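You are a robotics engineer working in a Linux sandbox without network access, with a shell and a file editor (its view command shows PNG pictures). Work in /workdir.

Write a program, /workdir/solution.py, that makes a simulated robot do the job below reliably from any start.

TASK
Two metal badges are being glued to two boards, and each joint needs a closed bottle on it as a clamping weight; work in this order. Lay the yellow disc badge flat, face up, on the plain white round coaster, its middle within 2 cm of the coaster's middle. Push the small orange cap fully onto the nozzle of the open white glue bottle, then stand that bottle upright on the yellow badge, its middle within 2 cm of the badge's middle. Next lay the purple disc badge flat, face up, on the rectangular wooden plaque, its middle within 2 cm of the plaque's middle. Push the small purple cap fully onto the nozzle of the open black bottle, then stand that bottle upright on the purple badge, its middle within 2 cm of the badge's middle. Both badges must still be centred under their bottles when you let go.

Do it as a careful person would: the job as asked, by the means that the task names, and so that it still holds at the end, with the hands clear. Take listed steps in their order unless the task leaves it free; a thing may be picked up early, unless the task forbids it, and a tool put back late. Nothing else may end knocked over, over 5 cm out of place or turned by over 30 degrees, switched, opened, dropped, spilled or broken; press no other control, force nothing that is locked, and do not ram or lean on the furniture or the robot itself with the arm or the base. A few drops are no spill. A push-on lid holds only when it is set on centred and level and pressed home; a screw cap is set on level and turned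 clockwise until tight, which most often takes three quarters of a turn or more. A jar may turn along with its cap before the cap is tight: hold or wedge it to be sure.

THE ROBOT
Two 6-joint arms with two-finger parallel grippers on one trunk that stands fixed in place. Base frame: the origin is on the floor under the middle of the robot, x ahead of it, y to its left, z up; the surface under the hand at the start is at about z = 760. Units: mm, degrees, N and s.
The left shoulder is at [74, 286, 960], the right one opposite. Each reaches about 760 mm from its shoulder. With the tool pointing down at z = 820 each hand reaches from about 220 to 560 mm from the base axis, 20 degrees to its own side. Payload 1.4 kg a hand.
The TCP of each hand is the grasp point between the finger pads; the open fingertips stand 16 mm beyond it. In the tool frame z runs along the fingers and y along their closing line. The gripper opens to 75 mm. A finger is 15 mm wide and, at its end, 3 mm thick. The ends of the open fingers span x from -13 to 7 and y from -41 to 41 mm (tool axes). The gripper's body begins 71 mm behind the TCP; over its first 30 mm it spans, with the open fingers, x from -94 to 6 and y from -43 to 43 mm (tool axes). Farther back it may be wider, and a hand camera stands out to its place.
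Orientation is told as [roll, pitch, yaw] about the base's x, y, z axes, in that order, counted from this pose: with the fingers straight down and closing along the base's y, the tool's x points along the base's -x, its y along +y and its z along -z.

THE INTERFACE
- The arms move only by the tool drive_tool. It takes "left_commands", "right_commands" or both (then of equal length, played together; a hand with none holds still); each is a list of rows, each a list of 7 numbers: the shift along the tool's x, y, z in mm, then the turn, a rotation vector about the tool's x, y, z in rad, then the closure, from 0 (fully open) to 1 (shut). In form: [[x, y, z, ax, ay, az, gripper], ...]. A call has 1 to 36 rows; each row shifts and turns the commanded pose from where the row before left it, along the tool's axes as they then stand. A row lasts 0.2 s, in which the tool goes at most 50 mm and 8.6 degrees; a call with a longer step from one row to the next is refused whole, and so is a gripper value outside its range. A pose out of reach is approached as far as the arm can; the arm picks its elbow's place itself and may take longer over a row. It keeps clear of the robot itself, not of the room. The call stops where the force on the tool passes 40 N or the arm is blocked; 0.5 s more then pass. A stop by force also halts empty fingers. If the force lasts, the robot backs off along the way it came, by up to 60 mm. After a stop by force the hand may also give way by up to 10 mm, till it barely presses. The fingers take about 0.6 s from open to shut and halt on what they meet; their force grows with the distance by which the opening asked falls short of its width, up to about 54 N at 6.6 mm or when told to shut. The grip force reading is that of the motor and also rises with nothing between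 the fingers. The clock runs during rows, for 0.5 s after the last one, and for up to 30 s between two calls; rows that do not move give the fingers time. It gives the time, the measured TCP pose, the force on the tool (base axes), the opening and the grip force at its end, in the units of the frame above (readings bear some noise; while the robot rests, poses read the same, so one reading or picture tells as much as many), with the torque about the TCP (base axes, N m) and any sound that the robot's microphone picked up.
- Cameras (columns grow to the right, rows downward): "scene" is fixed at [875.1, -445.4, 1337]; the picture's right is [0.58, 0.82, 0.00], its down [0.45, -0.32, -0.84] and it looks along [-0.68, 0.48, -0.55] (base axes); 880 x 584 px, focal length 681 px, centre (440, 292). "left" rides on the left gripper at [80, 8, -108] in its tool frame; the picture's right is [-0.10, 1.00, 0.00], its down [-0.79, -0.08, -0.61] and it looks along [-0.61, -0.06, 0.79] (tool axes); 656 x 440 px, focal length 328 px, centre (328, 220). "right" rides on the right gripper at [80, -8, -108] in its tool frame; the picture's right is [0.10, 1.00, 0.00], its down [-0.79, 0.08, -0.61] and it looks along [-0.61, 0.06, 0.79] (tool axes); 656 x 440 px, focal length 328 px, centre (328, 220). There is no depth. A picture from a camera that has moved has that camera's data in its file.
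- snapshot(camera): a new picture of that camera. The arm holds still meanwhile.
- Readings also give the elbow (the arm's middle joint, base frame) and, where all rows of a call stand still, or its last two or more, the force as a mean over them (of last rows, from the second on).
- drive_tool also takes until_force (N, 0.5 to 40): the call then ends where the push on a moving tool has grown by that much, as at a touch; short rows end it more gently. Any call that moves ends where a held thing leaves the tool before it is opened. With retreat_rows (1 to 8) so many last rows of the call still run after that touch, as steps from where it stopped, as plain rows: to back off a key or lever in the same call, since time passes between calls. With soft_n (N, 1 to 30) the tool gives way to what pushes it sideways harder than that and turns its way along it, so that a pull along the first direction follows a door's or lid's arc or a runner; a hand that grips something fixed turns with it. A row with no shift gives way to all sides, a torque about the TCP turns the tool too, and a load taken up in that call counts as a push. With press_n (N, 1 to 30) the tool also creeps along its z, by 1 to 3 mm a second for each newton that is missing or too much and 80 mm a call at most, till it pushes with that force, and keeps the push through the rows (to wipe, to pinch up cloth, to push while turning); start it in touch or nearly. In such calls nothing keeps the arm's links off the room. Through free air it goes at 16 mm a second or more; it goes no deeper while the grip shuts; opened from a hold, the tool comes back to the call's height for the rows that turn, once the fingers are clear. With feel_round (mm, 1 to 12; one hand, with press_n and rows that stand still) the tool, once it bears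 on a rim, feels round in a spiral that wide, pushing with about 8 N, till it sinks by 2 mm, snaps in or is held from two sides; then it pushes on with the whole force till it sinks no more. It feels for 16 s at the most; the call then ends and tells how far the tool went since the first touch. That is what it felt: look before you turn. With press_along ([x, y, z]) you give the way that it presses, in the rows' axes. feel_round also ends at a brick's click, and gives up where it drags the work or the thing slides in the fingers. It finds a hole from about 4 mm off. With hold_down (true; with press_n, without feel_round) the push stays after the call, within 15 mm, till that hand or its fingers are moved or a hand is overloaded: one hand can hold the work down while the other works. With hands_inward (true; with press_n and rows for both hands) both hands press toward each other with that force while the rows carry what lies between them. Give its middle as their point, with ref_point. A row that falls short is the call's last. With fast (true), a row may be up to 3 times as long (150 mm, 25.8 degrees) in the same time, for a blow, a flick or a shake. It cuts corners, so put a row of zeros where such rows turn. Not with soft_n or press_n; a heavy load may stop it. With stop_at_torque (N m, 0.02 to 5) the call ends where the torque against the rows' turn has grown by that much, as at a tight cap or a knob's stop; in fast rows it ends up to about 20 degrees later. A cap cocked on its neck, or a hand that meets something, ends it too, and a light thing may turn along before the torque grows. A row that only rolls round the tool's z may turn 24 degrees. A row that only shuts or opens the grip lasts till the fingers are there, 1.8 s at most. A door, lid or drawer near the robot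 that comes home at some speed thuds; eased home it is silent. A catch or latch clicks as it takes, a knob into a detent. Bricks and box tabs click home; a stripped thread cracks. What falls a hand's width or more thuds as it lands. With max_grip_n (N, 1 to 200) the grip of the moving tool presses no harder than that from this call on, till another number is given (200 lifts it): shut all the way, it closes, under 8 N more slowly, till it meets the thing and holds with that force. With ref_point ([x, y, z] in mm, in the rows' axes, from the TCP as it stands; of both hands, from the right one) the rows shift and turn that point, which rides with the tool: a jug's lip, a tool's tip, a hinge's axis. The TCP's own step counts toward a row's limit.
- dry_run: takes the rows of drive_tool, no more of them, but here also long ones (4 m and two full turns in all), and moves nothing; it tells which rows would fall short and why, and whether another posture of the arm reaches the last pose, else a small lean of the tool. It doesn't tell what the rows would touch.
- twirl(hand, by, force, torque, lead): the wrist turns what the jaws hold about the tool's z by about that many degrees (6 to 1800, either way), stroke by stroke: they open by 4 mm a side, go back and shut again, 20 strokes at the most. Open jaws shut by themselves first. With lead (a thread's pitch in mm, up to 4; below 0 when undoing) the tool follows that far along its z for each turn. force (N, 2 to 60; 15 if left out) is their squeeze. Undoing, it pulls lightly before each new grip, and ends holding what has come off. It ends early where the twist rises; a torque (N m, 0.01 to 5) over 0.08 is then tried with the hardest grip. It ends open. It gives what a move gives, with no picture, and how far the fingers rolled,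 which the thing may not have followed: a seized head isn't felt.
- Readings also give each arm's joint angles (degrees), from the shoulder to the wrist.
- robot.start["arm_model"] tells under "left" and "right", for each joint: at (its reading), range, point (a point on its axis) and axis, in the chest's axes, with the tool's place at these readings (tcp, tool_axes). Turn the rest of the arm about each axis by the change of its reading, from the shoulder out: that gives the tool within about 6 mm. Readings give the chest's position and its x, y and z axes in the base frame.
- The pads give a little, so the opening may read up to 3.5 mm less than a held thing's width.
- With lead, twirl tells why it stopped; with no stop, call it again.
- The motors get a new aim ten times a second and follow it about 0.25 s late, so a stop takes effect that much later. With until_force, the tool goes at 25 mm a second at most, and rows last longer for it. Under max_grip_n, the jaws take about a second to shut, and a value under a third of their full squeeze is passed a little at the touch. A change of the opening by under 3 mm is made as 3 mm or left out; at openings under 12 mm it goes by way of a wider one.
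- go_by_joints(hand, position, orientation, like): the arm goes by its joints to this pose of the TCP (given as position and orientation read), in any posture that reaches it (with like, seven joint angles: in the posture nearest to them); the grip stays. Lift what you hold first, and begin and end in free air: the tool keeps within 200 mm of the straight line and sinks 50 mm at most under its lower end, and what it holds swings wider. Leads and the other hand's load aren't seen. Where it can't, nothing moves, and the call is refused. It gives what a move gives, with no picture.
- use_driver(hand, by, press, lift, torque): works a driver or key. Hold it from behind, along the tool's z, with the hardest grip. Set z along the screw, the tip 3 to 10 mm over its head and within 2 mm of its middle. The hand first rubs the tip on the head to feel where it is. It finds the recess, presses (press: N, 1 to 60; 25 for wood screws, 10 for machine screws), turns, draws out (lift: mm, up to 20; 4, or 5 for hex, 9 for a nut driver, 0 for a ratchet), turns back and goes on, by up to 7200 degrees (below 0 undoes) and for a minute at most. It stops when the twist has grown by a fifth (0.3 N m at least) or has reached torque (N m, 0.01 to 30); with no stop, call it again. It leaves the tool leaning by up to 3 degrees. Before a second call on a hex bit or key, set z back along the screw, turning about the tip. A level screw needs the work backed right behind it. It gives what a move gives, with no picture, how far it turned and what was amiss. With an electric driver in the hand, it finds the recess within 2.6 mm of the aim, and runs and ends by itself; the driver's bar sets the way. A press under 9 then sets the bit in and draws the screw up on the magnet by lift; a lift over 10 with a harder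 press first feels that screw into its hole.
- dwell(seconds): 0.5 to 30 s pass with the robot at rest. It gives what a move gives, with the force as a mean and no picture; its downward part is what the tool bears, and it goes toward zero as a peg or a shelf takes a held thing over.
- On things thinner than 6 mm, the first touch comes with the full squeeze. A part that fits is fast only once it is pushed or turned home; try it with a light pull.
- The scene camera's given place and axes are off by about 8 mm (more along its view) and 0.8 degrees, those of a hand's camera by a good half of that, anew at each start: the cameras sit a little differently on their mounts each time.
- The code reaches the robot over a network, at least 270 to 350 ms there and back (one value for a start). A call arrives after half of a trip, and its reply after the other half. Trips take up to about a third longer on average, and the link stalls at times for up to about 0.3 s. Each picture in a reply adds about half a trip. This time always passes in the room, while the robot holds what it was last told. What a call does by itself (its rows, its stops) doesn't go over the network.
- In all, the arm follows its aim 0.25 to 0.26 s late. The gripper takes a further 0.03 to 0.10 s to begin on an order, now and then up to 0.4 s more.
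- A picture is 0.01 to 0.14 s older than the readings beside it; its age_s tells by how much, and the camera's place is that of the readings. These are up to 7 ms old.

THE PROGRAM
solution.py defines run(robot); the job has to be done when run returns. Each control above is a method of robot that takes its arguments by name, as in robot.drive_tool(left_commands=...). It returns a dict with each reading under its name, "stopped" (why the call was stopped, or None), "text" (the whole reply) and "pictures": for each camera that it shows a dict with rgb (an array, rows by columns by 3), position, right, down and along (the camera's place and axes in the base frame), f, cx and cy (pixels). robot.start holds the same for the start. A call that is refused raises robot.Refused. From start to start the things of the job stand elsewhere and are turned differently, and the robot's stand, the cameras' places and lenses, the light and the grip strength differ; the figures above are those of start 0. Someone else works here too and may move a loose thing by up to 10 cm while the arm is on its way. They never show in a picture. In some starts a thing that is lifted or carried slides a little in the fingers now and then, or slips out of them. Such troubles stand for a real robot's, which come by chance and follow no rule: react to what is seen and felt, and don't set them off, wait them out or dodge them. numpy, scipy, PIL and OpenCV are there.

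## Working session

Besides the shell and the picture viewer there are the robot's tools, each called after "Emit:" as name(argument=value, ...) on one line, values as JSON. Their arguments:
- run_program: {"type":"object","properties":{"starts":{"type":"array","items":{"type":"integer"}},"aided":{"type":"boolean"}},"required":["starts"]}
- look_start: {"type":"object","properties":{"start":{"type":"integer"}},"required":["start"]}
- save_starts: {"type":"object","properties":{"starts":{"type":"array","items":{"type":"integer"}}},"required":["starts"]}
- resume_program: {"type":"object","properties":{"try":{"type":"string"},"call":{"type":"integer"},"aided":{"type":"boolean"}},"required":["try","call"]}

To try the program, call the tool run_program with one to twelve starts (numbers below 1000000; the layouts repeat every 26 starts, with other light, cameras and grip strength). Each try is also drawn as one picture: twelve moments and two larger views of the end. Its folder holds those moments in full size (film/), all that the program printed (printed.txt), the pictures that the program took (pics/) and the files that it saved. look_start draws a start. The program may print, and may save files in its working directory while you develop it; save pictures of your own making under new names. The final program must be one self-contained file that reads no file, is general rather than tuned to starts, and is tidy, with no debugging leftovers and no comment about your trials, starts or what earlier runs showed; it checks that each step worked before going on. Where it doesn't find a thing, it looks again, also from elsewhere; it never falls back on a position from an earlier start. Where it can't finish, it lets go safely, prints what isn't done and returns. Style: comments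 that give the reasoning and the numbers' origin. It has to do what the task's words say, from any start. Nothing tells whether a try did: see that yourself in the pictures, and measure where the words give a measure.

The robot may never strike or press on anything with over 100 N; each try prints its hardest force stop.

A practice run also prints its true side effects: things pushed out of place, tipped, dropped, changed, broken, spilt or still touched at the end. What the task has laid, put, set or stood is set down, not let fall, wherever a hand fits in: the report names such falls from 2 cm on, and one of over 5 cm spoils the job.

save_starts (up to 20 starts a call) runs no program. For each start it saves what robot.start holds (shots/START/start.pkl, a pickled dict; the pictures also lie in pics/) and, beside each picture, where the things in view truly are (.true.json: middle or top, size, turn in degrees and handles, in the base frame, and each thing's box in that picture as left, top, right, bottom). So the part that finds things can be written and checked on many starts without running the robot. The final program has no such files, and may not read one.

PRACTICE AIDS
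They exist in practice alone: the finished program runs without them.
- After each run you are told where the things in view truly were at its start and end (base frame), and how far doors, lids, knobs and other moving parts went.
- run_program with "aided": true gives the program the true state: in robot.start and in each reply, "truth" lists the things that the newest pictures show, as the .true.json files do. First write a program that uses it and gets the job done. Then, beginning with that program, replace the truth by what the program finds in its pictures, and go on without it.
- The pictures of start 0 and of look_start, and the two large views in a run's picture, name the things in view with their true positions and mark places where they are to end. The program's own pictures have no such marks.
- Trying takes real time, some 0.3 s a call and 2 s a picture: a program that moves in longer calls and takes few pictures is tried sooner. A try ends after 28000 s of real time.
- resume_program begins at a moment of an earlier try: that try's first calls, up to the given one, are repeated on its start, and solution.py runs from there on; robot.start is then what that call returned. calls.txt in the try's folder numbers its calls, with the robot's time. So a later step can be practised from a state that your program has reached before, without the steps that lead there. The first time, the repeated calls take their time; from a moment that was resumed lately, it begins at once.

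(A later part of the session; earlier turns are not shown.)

Emit:
run_program(starts=[135,136,137,138,139,140,141,142,143,144,145,146])

```text
start 135: the program ran to its end; ended at 252 s after 146 calls; force stops 0; side effects: none; picture: runs/032_start135/film.png
truly, at the start (base frame, mm): badge blank middle [360.0, 120.0, 763.0], turned -90.0 degrees; blank coaster middle [450.0, 80.0, 762.0], turned -90.0 degrees; glue bottle middle [450.0, 200.0, 832.0], turned -90.0 degrees; badge blank middle [350.0, -170.0, 763.0], turned -90.0 degrees; wooden plaque middle [450.0, -120.0, 767.0], turned -90.0 degrees; resin bottle middle [450.0, -260.0, 832.0], turned -90.0 degrees; resin bottle cap middle [350.0, 20.0, 773.0], turned -90.0 degrees; glue bottle cap middle [350.0, -60.0, 773.0], turned -90.0 degrees; flamingo pencil pouch flap middle [640.0, -228.0, 773.0], turned to -0.0 degrees (shut 0.0, open 40.0)
truly, at the end (base frame, mm): badge blank middle [450.0, 80.0, 767.0], turned -88.0 degrees; blank coaster middle [450.0, 80.0, 762.0], turned -90.0 degrees; glue bottle middle [451.0, 80.0, 842.0], turned -105.0 degrees; badge blank middle [452.0, -117.0, 777.0], turned -89.0 degrees; wooden plaque middle [450.0, -120.0, 767.0], turned -90.0 degrees; resin bottle middle [454.0, -116.0, 852.0], turned -71.0 degrees; resin bottle cap middle [454.0, -116.0, 916.0], turned -112.0 degrees; mailer box middle [450.0, 580.0, 790.0], turned -90.0 degrees; mailer lid middle [558.0, 580.0, 913.0], turned to 105.0 degrees (shut 0.0, open 115.0); glue bottle cap middle [451.0, 80.0, 905.0], turned -68.0 degrees; order card middle [570.0, 310.0, 760.0], turned -86.0 degrees; eraser middle [620.0, 450.0, 766.0], turned -70.0 degrees
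truly, parts that move: flamingo pencil pouch flap turns from 0 (shut) to 40 (open) degrees: -0 at the start, -0 to -0 on the way, -0 at the end; flamingo pencil pouch zip slider slides from 0 (shut) to 209 (open) mm: 0 at the start, 0 to 0 on the way, 0 at the end; mailer lid turns from 0 (shut) to 115 (open) degrees: 105 at the start, 105 to 105 on the way, 105 at the end
Bringing the yellow badge to the coaster.
Bringing the orange cap to the white bottle.
Bringing the white bottle to the yellow badge.
Bringing the purple badge to the plaque.
Bringing the purple cap to the black bottle.
Bringing the black bottle to the purple badge.
Done: both badges are centred on their boards, each under its closed bottle.

start 136: the program ran to its end; ended at 248 s after 143 calls; force stops 0; side effects: none; picture: runs/032_start136/film.png
truly, at the start (base frame, mm): badge blank middle [410.0, 220.0, 763.0], turned -90.0 degrees; blank coaster middle [500.0, 180.0, 762.0], turned -90.0 degrees; glue bottle middle [500.0, 300.0, 832.0], turned -90.0 degrees; badge blank middle [400.0, -70.0, 763.0], turned -90.0 degrees; wooden plaque middle [500.0, -20.0, 767.0], turned -90.0 degrees; resin bottle middle [500.0, -160.0, 832.0], turned -90.0 degrees; glue bottle cap middle [400.0, 40.0, 773.0], turned -90.0 degrees; resin bottle cap middle [400.0, 120.0, 773.0], turned -90.0 degrees; mailer box middle [500.0, 680.0, 790.0], turned -90.0 degrees; mailer lid middle [608.0, 680.0, 913.0], turned to 105.0 degrees (shut 0.0, open 115.0)
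truly, at the end (base frame, mm): badge blank middle [501.0, 179.0, 767.0], turned -81.0 degrees; blank coaster middle [500.0, 180.0, 762.0], turned -90.0 degrees; glue bottle middle [503.0, 180.0, 842.0], turned -106.0 degrees; badge blank middle [502.0, -20.0, 777.0], turned -92.0 degrees; wooden plaque middle [500.0, -20.0, 767.0], turned -90.0 degrees; resin bottle middle [503.0, -18.0, 852.0], turned -75.0 degrees; glue bottle cap middle [503.0, 180.0, 905.0], turned -67.0 degrees; order card middle [620.0, 410.0, 760.0], turned -86.0 degrees; mailer box middle [500.0, 680.0, 790.0], turned -90.0 degrees; mailer lid middle [608.0, 680.0, 913.0], turned to 105.0 degrees (shut 0.0, open 115.0)
truly, parts that move: mailer lid turns from 0 (shut) to 115 (open) degrees: 105 at the start, 105 to 105 on the way, 105 at the end; flamingo pencil pouch zip slider slides from 0 (shut) to 209 (open) mm: 0 at the start, 0 to 0 on the way, 0 at the end; flamingo pencil pouch flap turns from 0 (shut) to 40 (open) degrees: -0 at the start, -0 to -0 on the way, -0 at the end
Bringing the yellow badge to the coaster.
Bringing the orange cap to the white bottle.
Bringing the white bottle to the yellow badge.
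Bringing the purple badge to the plaque.
Bringing the purple cap to the black bottle.
Bringing the black bottle to the purple badge.
Done: both badges are centred on their boards, each under its closed bottle.

start 137: the program ran to its end; ended at 241 s after 145 calls; force stops 0; side effects: none; picture: runs/032_start137/film.png
truly, at the start (base frame, mm): badge blank middle [360.0, 120.0, 763.0], turned -90.0 degrees; blank coaster middle [450.0, 80.0, 762.0], turned -90.0 degrees; glue bottle middle [450.0, 200.0, 832.0], turned -90.0 degrees; badge blank middle [350.0, -170.0, 763.0], turned -90.0 degrees; wooden plaque middle [450.0, -120.0, 767.0], turned -90.0 degrees; resin bottle middle [450.0, -260.0, 832.0], turned -90.0 degrees; glue bottle cap middle [350.0, -60.0, 773.0], turned -90.0 degrees; resin bottle cap middle [350.0, 20.0, 773.0], turned -90.0 degrees; flamingo pencil pouch flap middle [640.0, -228.0, 773.0], turned to -0.0 degrees (shut 0.0, open 40.0); toy brick box middle [659.0, -52.0, 775.0], turned -170.0 degrees
truly, at the end (base frame, mm): badge blank middle [453.0, 81.0, 767.0], turned -89.0 degrees; blank coaster middle [450.0, 80.0, 762.0], turned -90.0 degrees; glue bottle middle [454.0, 80.0, 842.0], turned -105.0 degrees; badge blank middle [451.0, -119.0, 777.0], turned -89.0 degrees; wooden plaque middle [450.0, -120.0, 767.0], turned -90.0 degrees; resin bottle middle [452.0, -118.0, 852.0], turned -71.0 degrees; mailer lid middle [558.0, 580.0, 913.0], turned to 105.0 degrees (shut 0.0, open 115.0); mailer box middle [450.0, 580.0, 790.0], turned -90.0 degrees; resin bottle cap middle [452.0, -118.0, 916.0], turned -101.0 degrees; glue bottle cap middle [454.0, 80.0, 905.0], turned -68.0 degrees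; order card middle [570.0, 310.0, 760.0], turned -86.0 degrees; eraser middle [620.0, 450.0, 766.0], turned -70.0 degrees
truly, parts that move: flamingo pencil pouch flap turns from 0 (shut) to 40 (open) degrees: -0 at the start, -0 to -0 on the way, -0 at the end; flamingo pencil pouch zip slider slides from 0 (shut) to 209 (open) mm: 0 at the start, 0 to 0 on the way, 0 at the end; mailer lid turns from 0 (shut) to 115 (open) degrees: 105 at the start, 105 to 105 on the way, 105 at the end
Bringing the yellow badge to the coaster.
Bringing the orange cap to the white bottle.
Bringing the white bottle to the yellow badge.
Bringing the purple badge to the plaque.
Bringing the purple cap to the black bottle.
Bringing the black bottle to the purple badge.
Done: both badges are centred on their boards, each under its closed bottle.

start 138: the program ran to its end; ended at 249 s after 153 calls; force stops 0; side effects: none; picture: runs/032_start138/film.png
truly, at the start (base frame, mm): badge blank middle [360.0, 170.0, 763.0], turned -90.0 degrees; blank coaster middle [450.0, 130.0, 762.0], turned -90.0 degrees; glue bottle middle [450.0, 250.0, 832.0], turned -90.0 degrees; badge blank middle [350.0, -120.0, 763.0], turned -90.0 degrees; wooden plaque middle [450.0, -70.0, 767.0], turned -90.0 degrees; resin bottle middle [450.0, -210.0, 832.0], turned -90.0 degrees; resin bottle cap middle [350.0, 70.0, 773.0], turned -90.0 degrees; glue bottle cap middle [350.0, -10.0, 773.0], turned -90.0 degrees
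truly, at the end (base frame, mm): badge blank middle [451.0, 130.0, 767.0], turned -89.0 degrees; blank coaster middle [450.0, 130.0, 762.0], turned -90.0 degrees; glue bottle middle [452.0, 129.0, 842.0], turned -106.0 degrees; badge blank middle [449.0, -70.0, 777.0], turned -93.0 degrees; wooden plaque middle [450.0, -70.0, 767.0], turned -90.0 degrees; resin bottle middle [448.0, -70.0, 852.0], turned -72.0 degrees; glue bottle cap middle [452.0, 129.0, 905.0], turned -69.0 degrees; order card middle [570.0, 360.0, 760.0], turned -86.0 degrees; resin bottle cap middle [448.0, -70.0, 916.0], turned -99.0 degrees
truly, parts that move: flamingo pencil pouch zip slider slides from 0 (shut) to 209 (open) mm: 0 at the start, 0 to 0 on the way, 0 at the end; flamingo pencil pouch flap turns from 0 (shut) to 40 (open) degrees: -0 at the start, -0 to -0 on the way, -0 at the end; mailer lid turns from 0 (shut) to 115 (open) degrees: 105 at the start, 105 to 105 on the way, 105 at the end
Bringing the yellow badge to the coaster.
Bringing the orange cap to the white bottle.
Bringing the white bottle to the yellow badge.
Bringing the purple badge to the plaque.
Setback: the purple badge is not where it was.
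Bringing the purple badge to the plaque.
Bringing the purple cap to the black bottle.
Bringing the black bottle to the purple badge.
Done: both badges are centred on their boards, each under its closed bottle.

start 139: the program ran to its end; ended at 258 s after 150 calls; force stops 0; side effects: none; picture: runs/032_start139/film.png
truly, at the start (base frame, mm): badge blank middle [360.0, 170.0, 763.0], turned -90.0 degrees; blank coaster middle [450.0, 130.0, 762.0], turned -90.0 degrees; glue bottle middle [450.0, 250.0, 832.0], turned -90.0 degrees; badge blank middle [350.0, -120.0, 763.0], turned -90.0 degrees; wooden plaque middle [450.0, -70.0, 767.0], turned -90.0 degrees; resin bottle middle [450.0, -210.0, 832.0], turned -90.0 degrees; resin bottle cap middle [350.0, 70.0, 773.0], turned -90.0 degrees; glue bottle cap middle [350.0, -10.0, 773.0], turned -90.0 degrees
truly, at the end (base frame, mm): blank coaster middle [450.0, 130.0, 762.0], turned -90.0 degrees; glue bottle middle [452.0, 130.0, 842.0], turned -106.0 degrees; wooden plaque middle [450.0, -70.0, 767.0], turned -90.0 degrees; resin bottle middle [449.0, -70.0, 852.0], turned -73.0 degrees; glue bottle cap middle [452.0, 130.0, 905.0], turned -66.0 degrees; mailer lid middle [558.0, 630.0, 913.0], turned to 105.0 degrees (shut 0.0, open 115.0); mailer box middle [450.0, 630.0, 790.0], turned -90.0 degrees; resin bottle cap middle [449.0, -70.0, 916.0], turned -98.0 degrees; order card middle [570.0, 360.0, 760.0], turned -86.0 degrees; eraser middle [620.0, 500.0, 766.0], turned -70.0 degrees
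truly, parts that move: flamingo pencil pouch zip slider slides from 0 (shut) to 209 (open) mm: 0 at the start, 0 to 0 on the way, 0 at the end; flamingo pencil pouch flap turns from 0 (shut) to 40 (open) degrees: -0 at the start, -0 to -0 on the way, -0 at the end; mailer lid turns from 0 (shut) to 115 (open) degrees: 105 at the start, 105 to 105 on the way, 105 at the end
Bringing the yellow badge to the coaster.
Bringing the orange cap to the white bottle.
Bringing the white bottle to the yellow badge.
Bringing the purple badge to the plaque.
Bringing the purple cap to the black bottle.
Bringing the black bottle to the purple badge.
Done: both badges are centred on their boards, each under its closed bottle.

start 140: the program ran to its end; ended at 241 s after 147 calls; force stops 0; side effects: none; picture: runs/032_start140/film.png
truly, at the start (base frame, mm): badge blank middle [310.0, 170.0, 763.0], turned -90.0 degrees; blank coaster middle [400.0, 130.0, 762.0], turned -90.0 degrees; glue bottle middle [400.0, 250.0, 832.0], turned -90.0 degrees; badge blank middle [300.0, -120.0, 763.0], turned -90.0 degrees; wooden plaque middle [400.0, -70.0, 767.0], turned -90.0 degrees; resin bottle middle [400.0, -210.0, 832.0], turned -90.0 degrees; resin bottle cap middle [300.0, 70.0, 773.0], turned -90.0 degrees; glue bottle cap middle [300.0, -10.0, 773.0], turned -90.0 degrees; order card middle [520.0, 360.0, 760.0], turned -86.0 degrees; toy brick box middle [609.0, -2.0, 775.0], turned -170.0 degrees; flamingo pencil pouch flap middle [590.0, -178.0, 773.0], turned to -0.0 degrees (shut 0.0, open 40.0); square highlighter middle [631.0, -50.0, 767.0], turned 87.0 degrees
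truly, at the end (base frame, mm): badge blank middle [402.0, 130.0, 767.0], turned -89.0 degrees; blank coaster middle [400.0, 130.0, 762.0], turned -90.0 degrees; glue bottle middle [402.0, 129.0, 842.0], turned -108.0 degrees; badge blank middle [401.0, -71.0, 777.0], turned -81.0 degrees; wooden plaque middle [400.0, -70.0, 767.0], turned -90.0 degrees; resin bottle middle [401.0, -71.0, 852.0], turned -71.0 degrees; glue bottle cap middle [402.0, 130.0, 905.0], turned -65.0 degrees; mailer lid middle [508.0, 630.0, 913.0], turned to 105.0 degrees (shut 0.0, open 115.0); mailer box middle [400.0, 630.0, 790.0], turned -90.0 degrees; order card middle [520.0, 360.0, 760.0], turned -86.0 degrees; resin bottle cap middle [401.0, -71.0, 916.0], turned -89.0 degrees; eraser middle [570.0, 500.0, 766.0], turned -70.0 degrees; flamingo pencil pouch flap middle [590.0, -178.0, 773.0], turned to -0.0 degrees (shut 0.0, open 40.0)
truly, parts that move: flamingo pencil pouch flap turns from 0 (shut) to 40 (open) degrees: -0 at the start, -0 to -0 on the way, -0 at the end; flamingo pencil pouch zip slider slides from 0 (shut) to 209 (open) mm: 0 at the start, 0 to 0 on the way, 0 at the end; mailer lid turns from 0 (shut) to 115 (open) degrees: 105 at the start, 105 to 105 on the way, 105 at the end
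Bringing the yellow badge to the coaster.
Bringing the orange cap to the white bottle.
Bringing the white bottle to the yellow badge.
Bringing the purple badge to the plaque.
Bringing the purple cap to the black bottle.
Bringing the black bottle to the purple badge.
Done: both badges are centred on their boards, each under its closed bottle.

start 141: the program ran to its end; ended at 275 s after 159 calls; force stops 0; side effects: none; picture: runs/032_start141/film.png
truly, at the start (base frame, mm): badge blank middle [360.0, 270.0, 763.0], turned -90.0 degrees; blank coaster middle [450.0, 230.0, 762.0], turned -90.0 degrees; glue bottle middle [450.0, 350.0, 832.0], turned -90.0 degrees; badge blank middle [350.0, -20.0, 763.0], turned -90.0 degrees; wooden plaque middle [450.0, 30.0, 767.0], turned -90.0 degrees; resin bottle middle [450.0, -110.0, 832.0], turned -90.0 degrees; resin bottle cap middle [350.0, 170.0, 773.0], turned -90.0 degrees; glue bottle cap middle [350.0, 90.0, 773.0], turned -90.0 degrees; order card middle [570.0, 460.0, 760.0], turned -86.0 degrees; flamingo pencil pouch flap middle [640.0, -78.0, 773.0], turned to -0.0 degrees (shut 0.0, open 40.0)
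truly, at the end (base frame, mm): badge blank middle [450.0, 231.0, 767.0], turned -71.0 degrees; blank coaster middle [450.0, 230.0, 762.0], turned -90.0 degrees; glue bottle middle [452.0, 231.0, 842.0], turned -109.0 degrees; badge blank middle [453.0, 31.0, 777.0], turned -42.0 degrees; wooden plaque middle [450.0, 30.0, 767.0], turned -90.0 degrees; resin bottle middle [452.0, 33.0, 852.0], turned -78.0 degrees; glue bottle cap middle [452.0, 231.0, 905.0], turned -64.0 degrees; order card middle [570.0, 460.0, 760.0], turned -86.0 degrees; resin bottle cap middle [452.0, 33.0, 916.0], turned -111.0 degrees; mailer lid middle [558.0, 730.0, 913.0], turned to 105.0 degrees (shut 0.0, open 115.0); mailer box middle [450.0, 730.0, 790.0], turned -90.0 degrees
truly, parts that move: flamingo pencil pouch flap turns from 0 (shut) to 40 (open) degrees: -0 at the start, -0 to -0 on the way, -0 at the end; flamingo pencil pouch zip slider slides from 0 (shut) to 209 (open) mm: 0 at the start, 0 to 0 on the way, 0 at the end; mailer lid turns from 0 (shut) to 115 (open) degrees: 105 at the start, 105 to 105 on the way, 105 at the end
Bringing the yellow badge to the coaster.
Bringing the orange cap to the white bottle.
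Bringing the white bottle to the yellow badge.
Bringing the purple badge to the plaque.
Setback: the purple badge has been moved.
Bringing the purple badge to the plaque.
Bringing the purple cap to the black bottle.
Bringing the black bottle to the purple badge.
Done: both badges are centred on their boards, each under its closed bottle.

start 142: the program ran to its end; ended at 265 s after 150 calls; force stops 0; side effects: none; picture: runs/032_start142/film.png
truly, at the start (base frame, mm): badge blank middle [460.0, 70.0, 763.0], turned -90.0 degrees; blank coaster middle [550.0, 30.0, 762.0], turned -90.0 degrees; glue bottle middle [550.0, 150.0, 832.0], turned -90.0 degrees; badge blank middle [450.0, -220.0, 763.0], turned -90.0 degrees; wooden plaque middle [550.0, -170.0, 767.0], turned -90.0 degrees; resin bottle middle [550.0, -310.0, 832.0], turned -90.0 degrees; glue bottle cap middle [450.0, -110.0, 773.0], turned -90.0 degrees; resin bottle cap middle [450.0, -30.0, 773.0], turned -90.0 degrees; mailer box middle [550.0, 530.0, 790.0], turned -90.0 degrees; mailer lid middle [658.0, 530.0, 913.0], turned to 105.0 degrees (shut 0.0, open 115.0)
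truly, at the end (base frame, mm): badge blank middle [553.0, 28.0, 767.0], turned -89.0 degrees; blank coaster middle [550.0, 30.0, 762.0], turned -90.0 degrees; glue bottle middle [554.0, 27.0, 842.0], turned -103.0 degrees; badge blank middle [551.0, -169.0, 777.0], turned -86.0 degrees; wooden plaque middle [550.0, -170.0, 767.0], turned -90.0 degrees; resin bottle middle [552.0, -167.0, 852.0], turned -73.0 degrees; resin bottle cap middle [552.0, -167.0, 916.0], turned -109.0 degrees
truly, parts that move: mailer lid turns from 0 (shut) to 115 (open) degrees: 105 at the start, 105 to 105 on the way, 105 at the end; flamingo pencil pouch zip slider slides from 0 (shut) to 209 (open) mm: 0 at the start, 0 to 0 on the way, 0 at the end; flamingo pencil pouch flap turns from 0 (shut) to 40 (open) degrees: -0 at the start, -0 to -0 on the way, -0 at the end
Bringing the yellow badge to the coaster.
Bringing the orange cap to the white bottle.
Bringing the white bottle to the yellow badge.
Bringing the purple badge to the plaque.
Bringing the purple cap to the black bottle.
Bringing the black bottle to the purple badge.
Done: both badges are centred on their boards, each under its closed bottle.

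start 143: the program ran to its end; ended at 349 s after 205 calls; force stops 0; side effects: none; picture: runs/032_start143/film.png
truly, at the start (base frame, mm): badge blank middle [410.0, 170.0, 763.0], turned -90.0 degrees; blank coaster middle [500.0, 130.0, 762.0], turned -90.0 degrees; glue bottle middle [500.0, 250.0, 832.0], turned -90.0 degrees; badge blank middle [400.0, -120.0, 763.0], turned -90.0 degrees; wooden plaque middle [500.0, -70.0, 767.0], turned -90.0 degrees; resin bottle middle [500.0, -210.0, 832.0], turned -90.0 degrees; resin bottle cap middle [400.0, 70.0, 773.0], turned -90.0 degrees; glue bottle cap middle [400.0, -10.0, 773.0], turned -90.0 degrees
truly, at the end (base frame, mm): badge blank middle [500.0, 130.0, 767.0], turned -91.0 degrees; blank coaster middle [500.0, 130.0, 762.0], turned -90.0 degrees; glue bottle middle [503.0, 129.0, 842.0], turned -101.0 degrees; badge blank middle [500.0, -71.0, 777.0], turned -90.0 degrees; wooden plaque middle [500.0, -70.0, 767.0], turned -90.0 degrees; resin bottle middle [500.0, -72.0, 852.0], turned -71.0 degrees; glue bottle cap middle [503.0, 129.0, 905.0], turned -66.0 degrees; mailer box middle [500.0, 630.0, 790.0], turned -90.0 degrees; resin bottle cap middle [500.0, -72.0, 916.0], turned -97.0 degrees; mailer lid middle [608.0, 630.0, 913.0], turned to 105.0 degrees (shut 0.0, open 115.0); order card middle [620.0, 360.0, 760.0], turned -86.0 degrees
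truly, parts that move: flamingo pencil pouch zip slider slides from 0 (shut) to 209 (open) mm: 0 at the start, 0 to 0 on the way, 0 at the end; flamingo pencil pouch flap turns from 0 (shut) to 40 (open) degrees: -0 at the start, -0 to -0 on the way, -0 at the end; mailer lid turns from 0 (shut) to 115 (open) degrees: 105 at the start, 105 to 105 on the way, 105 at the end
Bringing the yellow badge to the coaster.
Bringing the orange cap to the white bottle.
Bringing the white bottle to the yellow badge.
Setback: the white bottle has slid in the fingers.
Bringing the white bottle to the yellow badge.
Bringing the purple badge to the plaque.
Bringing the purple cap to the black bottle.
Bringing the black bottle to the purple badge.
Setback: the black bottle has slid in the fingers.
Bringing the black bottle to the purple badge.
Setback: the black bottle has slipped out of the fingers.
Bringing the black bottle to the purple badge.
Done: both badges are centred on their boards, each under its closed bottle.

start 144: the program ran to its end; ended at 263 s after 151 calls; force stops 0; side effects: none; picture: runs/032_start144/film.png
truly, at the start (base frame, mm): badge blank middle [410.0, 220.0, 763.0], turned -90.0 degrees; blank coaster middle [500.0, 180.0, 762.0], turned -90.0 degrees; glue bottle middle [500.0, 300.0, 832.0], turned -90.0 degrees; badge blank middle [400.0, -70.0, 763.0], turned -90.0 degrees; wooden plaque middle [500.0, -20.0, 767.0], turned -90.0 degrees; resin bottle middle [500.0, -160.0, 832.0], turned -90.0 degrees; glue bottle cap middle [400.0, 40.0, 773.0], turned -90.0 degrees; resin bottle cap middle [400.0, 120.0, 773.0], turned -90.0 degrees; mailer box middle [500.0, 680.0, 790.0], turned -90.0 degrees; mailer lid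 middle [608.0, 680.0, 913.0], turned to 105.0 degrees (shut 0.0, open 115.0)
truly, at the end (base frame, mm): badge blank middle [501.0, 179.0, 767.0], turned -95.0 degrees; blank coaster middle [500.0, 180.0, 762.0], turned -90.0 degrees; glue bottle middle [503.0, 178.0, 842.0], turned -106.0 degrees; wooden plaque middle [500.0, -20.0, 767.0], turned -90.0 degrees; resin bottle middle [505.0, -18.0, 852.0], turned -75.0 degrees; glue bottle cap middle [503.0, 178.0, 905.0], turned -68.0 degrees; order card middle [620.0, 410.0, 760.0], turned -86.0 degrees
truly, parts that move: mailer lid turns from 0 (shut) to 115 (open) degrees: 105 at the start, 105 to 105 on the way, 105 at the end; flamingo pencil pouch zip slider slides from 0 (shut) to 209 (open) mm: 0 at the start, 0 to 0 on the way, 0 at the end; flamingo pencil pouch flap turns from 0 (shut) to 40 (open) degrees: -0 at the start, -0 to -0 on the way, -0 at the end
Bringing the yellow badge to the coaster.
Setback: the yellow badge has been moved.
Bringing the yellow badge to the coaster.
Bringing the orange cap to the white bottle.
Bringing the white bottle to the yellow badge.
Bringing the purple badge to the plaque.
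Bringing the purple cap to the black bottle.
Bringing the black bottle to the purple badge.
Done: both badges are centred on their boards, each under its closed bottle.

start 145: the program ran to its end; ended at 265 s after 157 calls; force stops 0; side effects: none; picture: runs/032_start145/film.png
truly, at the start (base frame, mm): badge blank middle [410.0, 170.0, 763.0], turned -90.0 degrees; blank coaster middle [500.0, 130.0, 762.0], turned -90.0 degrees; glue bottle middle [500.0, 250.0, 832.0], turned -90.0 degrees; badge blank middle [400.0, -120.0, 763.0], turned -90.0 degrees; wooden plaque middle [500.0, -70.0, 767.0], turned -90.0 degrees; resin bottle middle [500.0, -210.0, 832.0], turned -90.0 degrees; resin bottle cap middle [400.0, 70.0, 773.0], turned -90.0 degrees; glue bottle cap middle [400.0, -10.0, 773.0], turned -90.0 degrees
truly, at the end (base frame, mm): badge blank middle [502.0, 128.0, 767.0], turned -116.0 degrees; blank coaster middle [500.0, 130.0, 762.0], turned -90.0 degrees; glue bottle middle [504.0, 127.0, 842.0], turned -104.0 degrees; badge blank middle [500.0, -71.0, 777.0], turned -90.0 degrees; wooden plaque middle [500.0, -70.0, 767.0], turned -90.0 degrees; resin bottle middle [499.0, -71.0, 852.0], turned -74.0 degrees; glue bottle cap middle [504.0, 127.0, 905.0], turned -69.0 degrees; mailer box middle [500.0, 630.0, 790.0], turned -90.0 degrees; mailer lid middle [608.0, 630.0, 913.0], turned to 105.0 degrees (shut 0.0, open 115.0); resin bottle cap middle [499.0, -70.0, 916.0], turned -98.0 degrees; order card middle [620.0, 360.0, 760.0], turned -86.0 degrees
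truly, parts that move: flamingo pencil pouch zip slider slides from 0 (shut) to 209 (open) mm: 0 at the start, 0 to 0 on the way, 0 at the end; flamingo pencil pouch flap turns from 0 (shut) to 40 (open) degrees: -0 at the start, -0 to -0 on the way, -0 at the end; mailer lid turns from 0 (shut) to 115 (open) degrees: 105 at the start, 105 to 105 on the way, 105 at the end
Bringing the yellow badge to the coaster.
Setback: the yellow badge has been moved.
Bringing the yellow badge to the coaster.
Bringing the orange cap to the white bottle.
Bringing the white bottle to the yellow badge.
Bringing the purple badge to the plaque.
Bringing the purple cap to the black bottle.
Bringing the black bottle to the purple badge.
Done: both badges are centred on their boards, each under its closed bottle.

start 146: the program ran to its end; ended at 244 s after 145 calls; force stops 0; side effects: none; picture: runs/032_start146/film.png
truly, at the start (base frame, mm): badge blank middle [410.0, 220.0, 763.0], turned -90.0 degrees; blank coaster middle [500.0, 180.0, 762.0], turned -90.0 degrees; glue bottle middle [500.0, 300.0, 832.0], turned -90.0 degrees; badge blank middle [400.0, -70.0, 763.0], turned -90.0 degrees; wooden plaque middle [500.0, -20.0, 767.0], turned -90.0 degrees; resin bottle middle [500.0, -160.0, 832.0], turned -90.0 degrees; resin bottle cap middle [400.0, 120.0, 773.0], turned -90.0 degrees; glue bottle cap middle [400.0, 40.0, 773.0], turned -90.0 degrees
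truly, at the end (base frame, mm): badge blank middle [500.0, 179.0, 767.0], turned -80.0 degrees; blank coaster middle [500.0, 180.0, 762.0], turned -90.0 degrees; glue bottle middle [498.0, 179.0, 842.0], turned -106.0 degrees; wooden plaque middle [500.0, -20.0, 767.0], turned -90.0 degrees; resin bottle middle [501.0, -21.0, 852.0], turned -74.0 degrees; glue bottle cap middle [498.0, 179.0, 905.0], turned -69.0 degrees; order card middle [620.0, 410.0, 760.0], turned -86.0 degrees; mailer box middle [500.0, 680.0, 790.0], turned -90.0 degrees; mailer lid middle [608.0, 680.0, 913.0], turned to 105.0 degrees (shut 0.0, open 115.0); resin bottle cap middle [501.0, -21.0, 916.0], turned -96.0 degrees
truly, parts that move: flamingo pencil pouch zip slider slides from 0 (shut) to 209 (open) mm: 0 at the start, 0 to 0 on the way, 0 at the end; flamingo pencil pouch flap turns from 0 (shut) to 40 (open) degrees: -0 at the start, -0 to -0 on the way, -0 at the end; mailer lid turns from 0 (shut) to 115 (open) degrees: 105 at the start, 105 to 105 on the way, 105 at the end
Bringing the yellow badge to the coaster.
Bringing the orange cap to the white bottle.
Bringing the white bottle to the yellow badge.
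Bringing the purple badge to the plaque.
Bringing the purple cap to the black bottle.
Bringing the black bottle to the purple badge.
Done: both badges are centred on their boards, each under its closed bottle.
```

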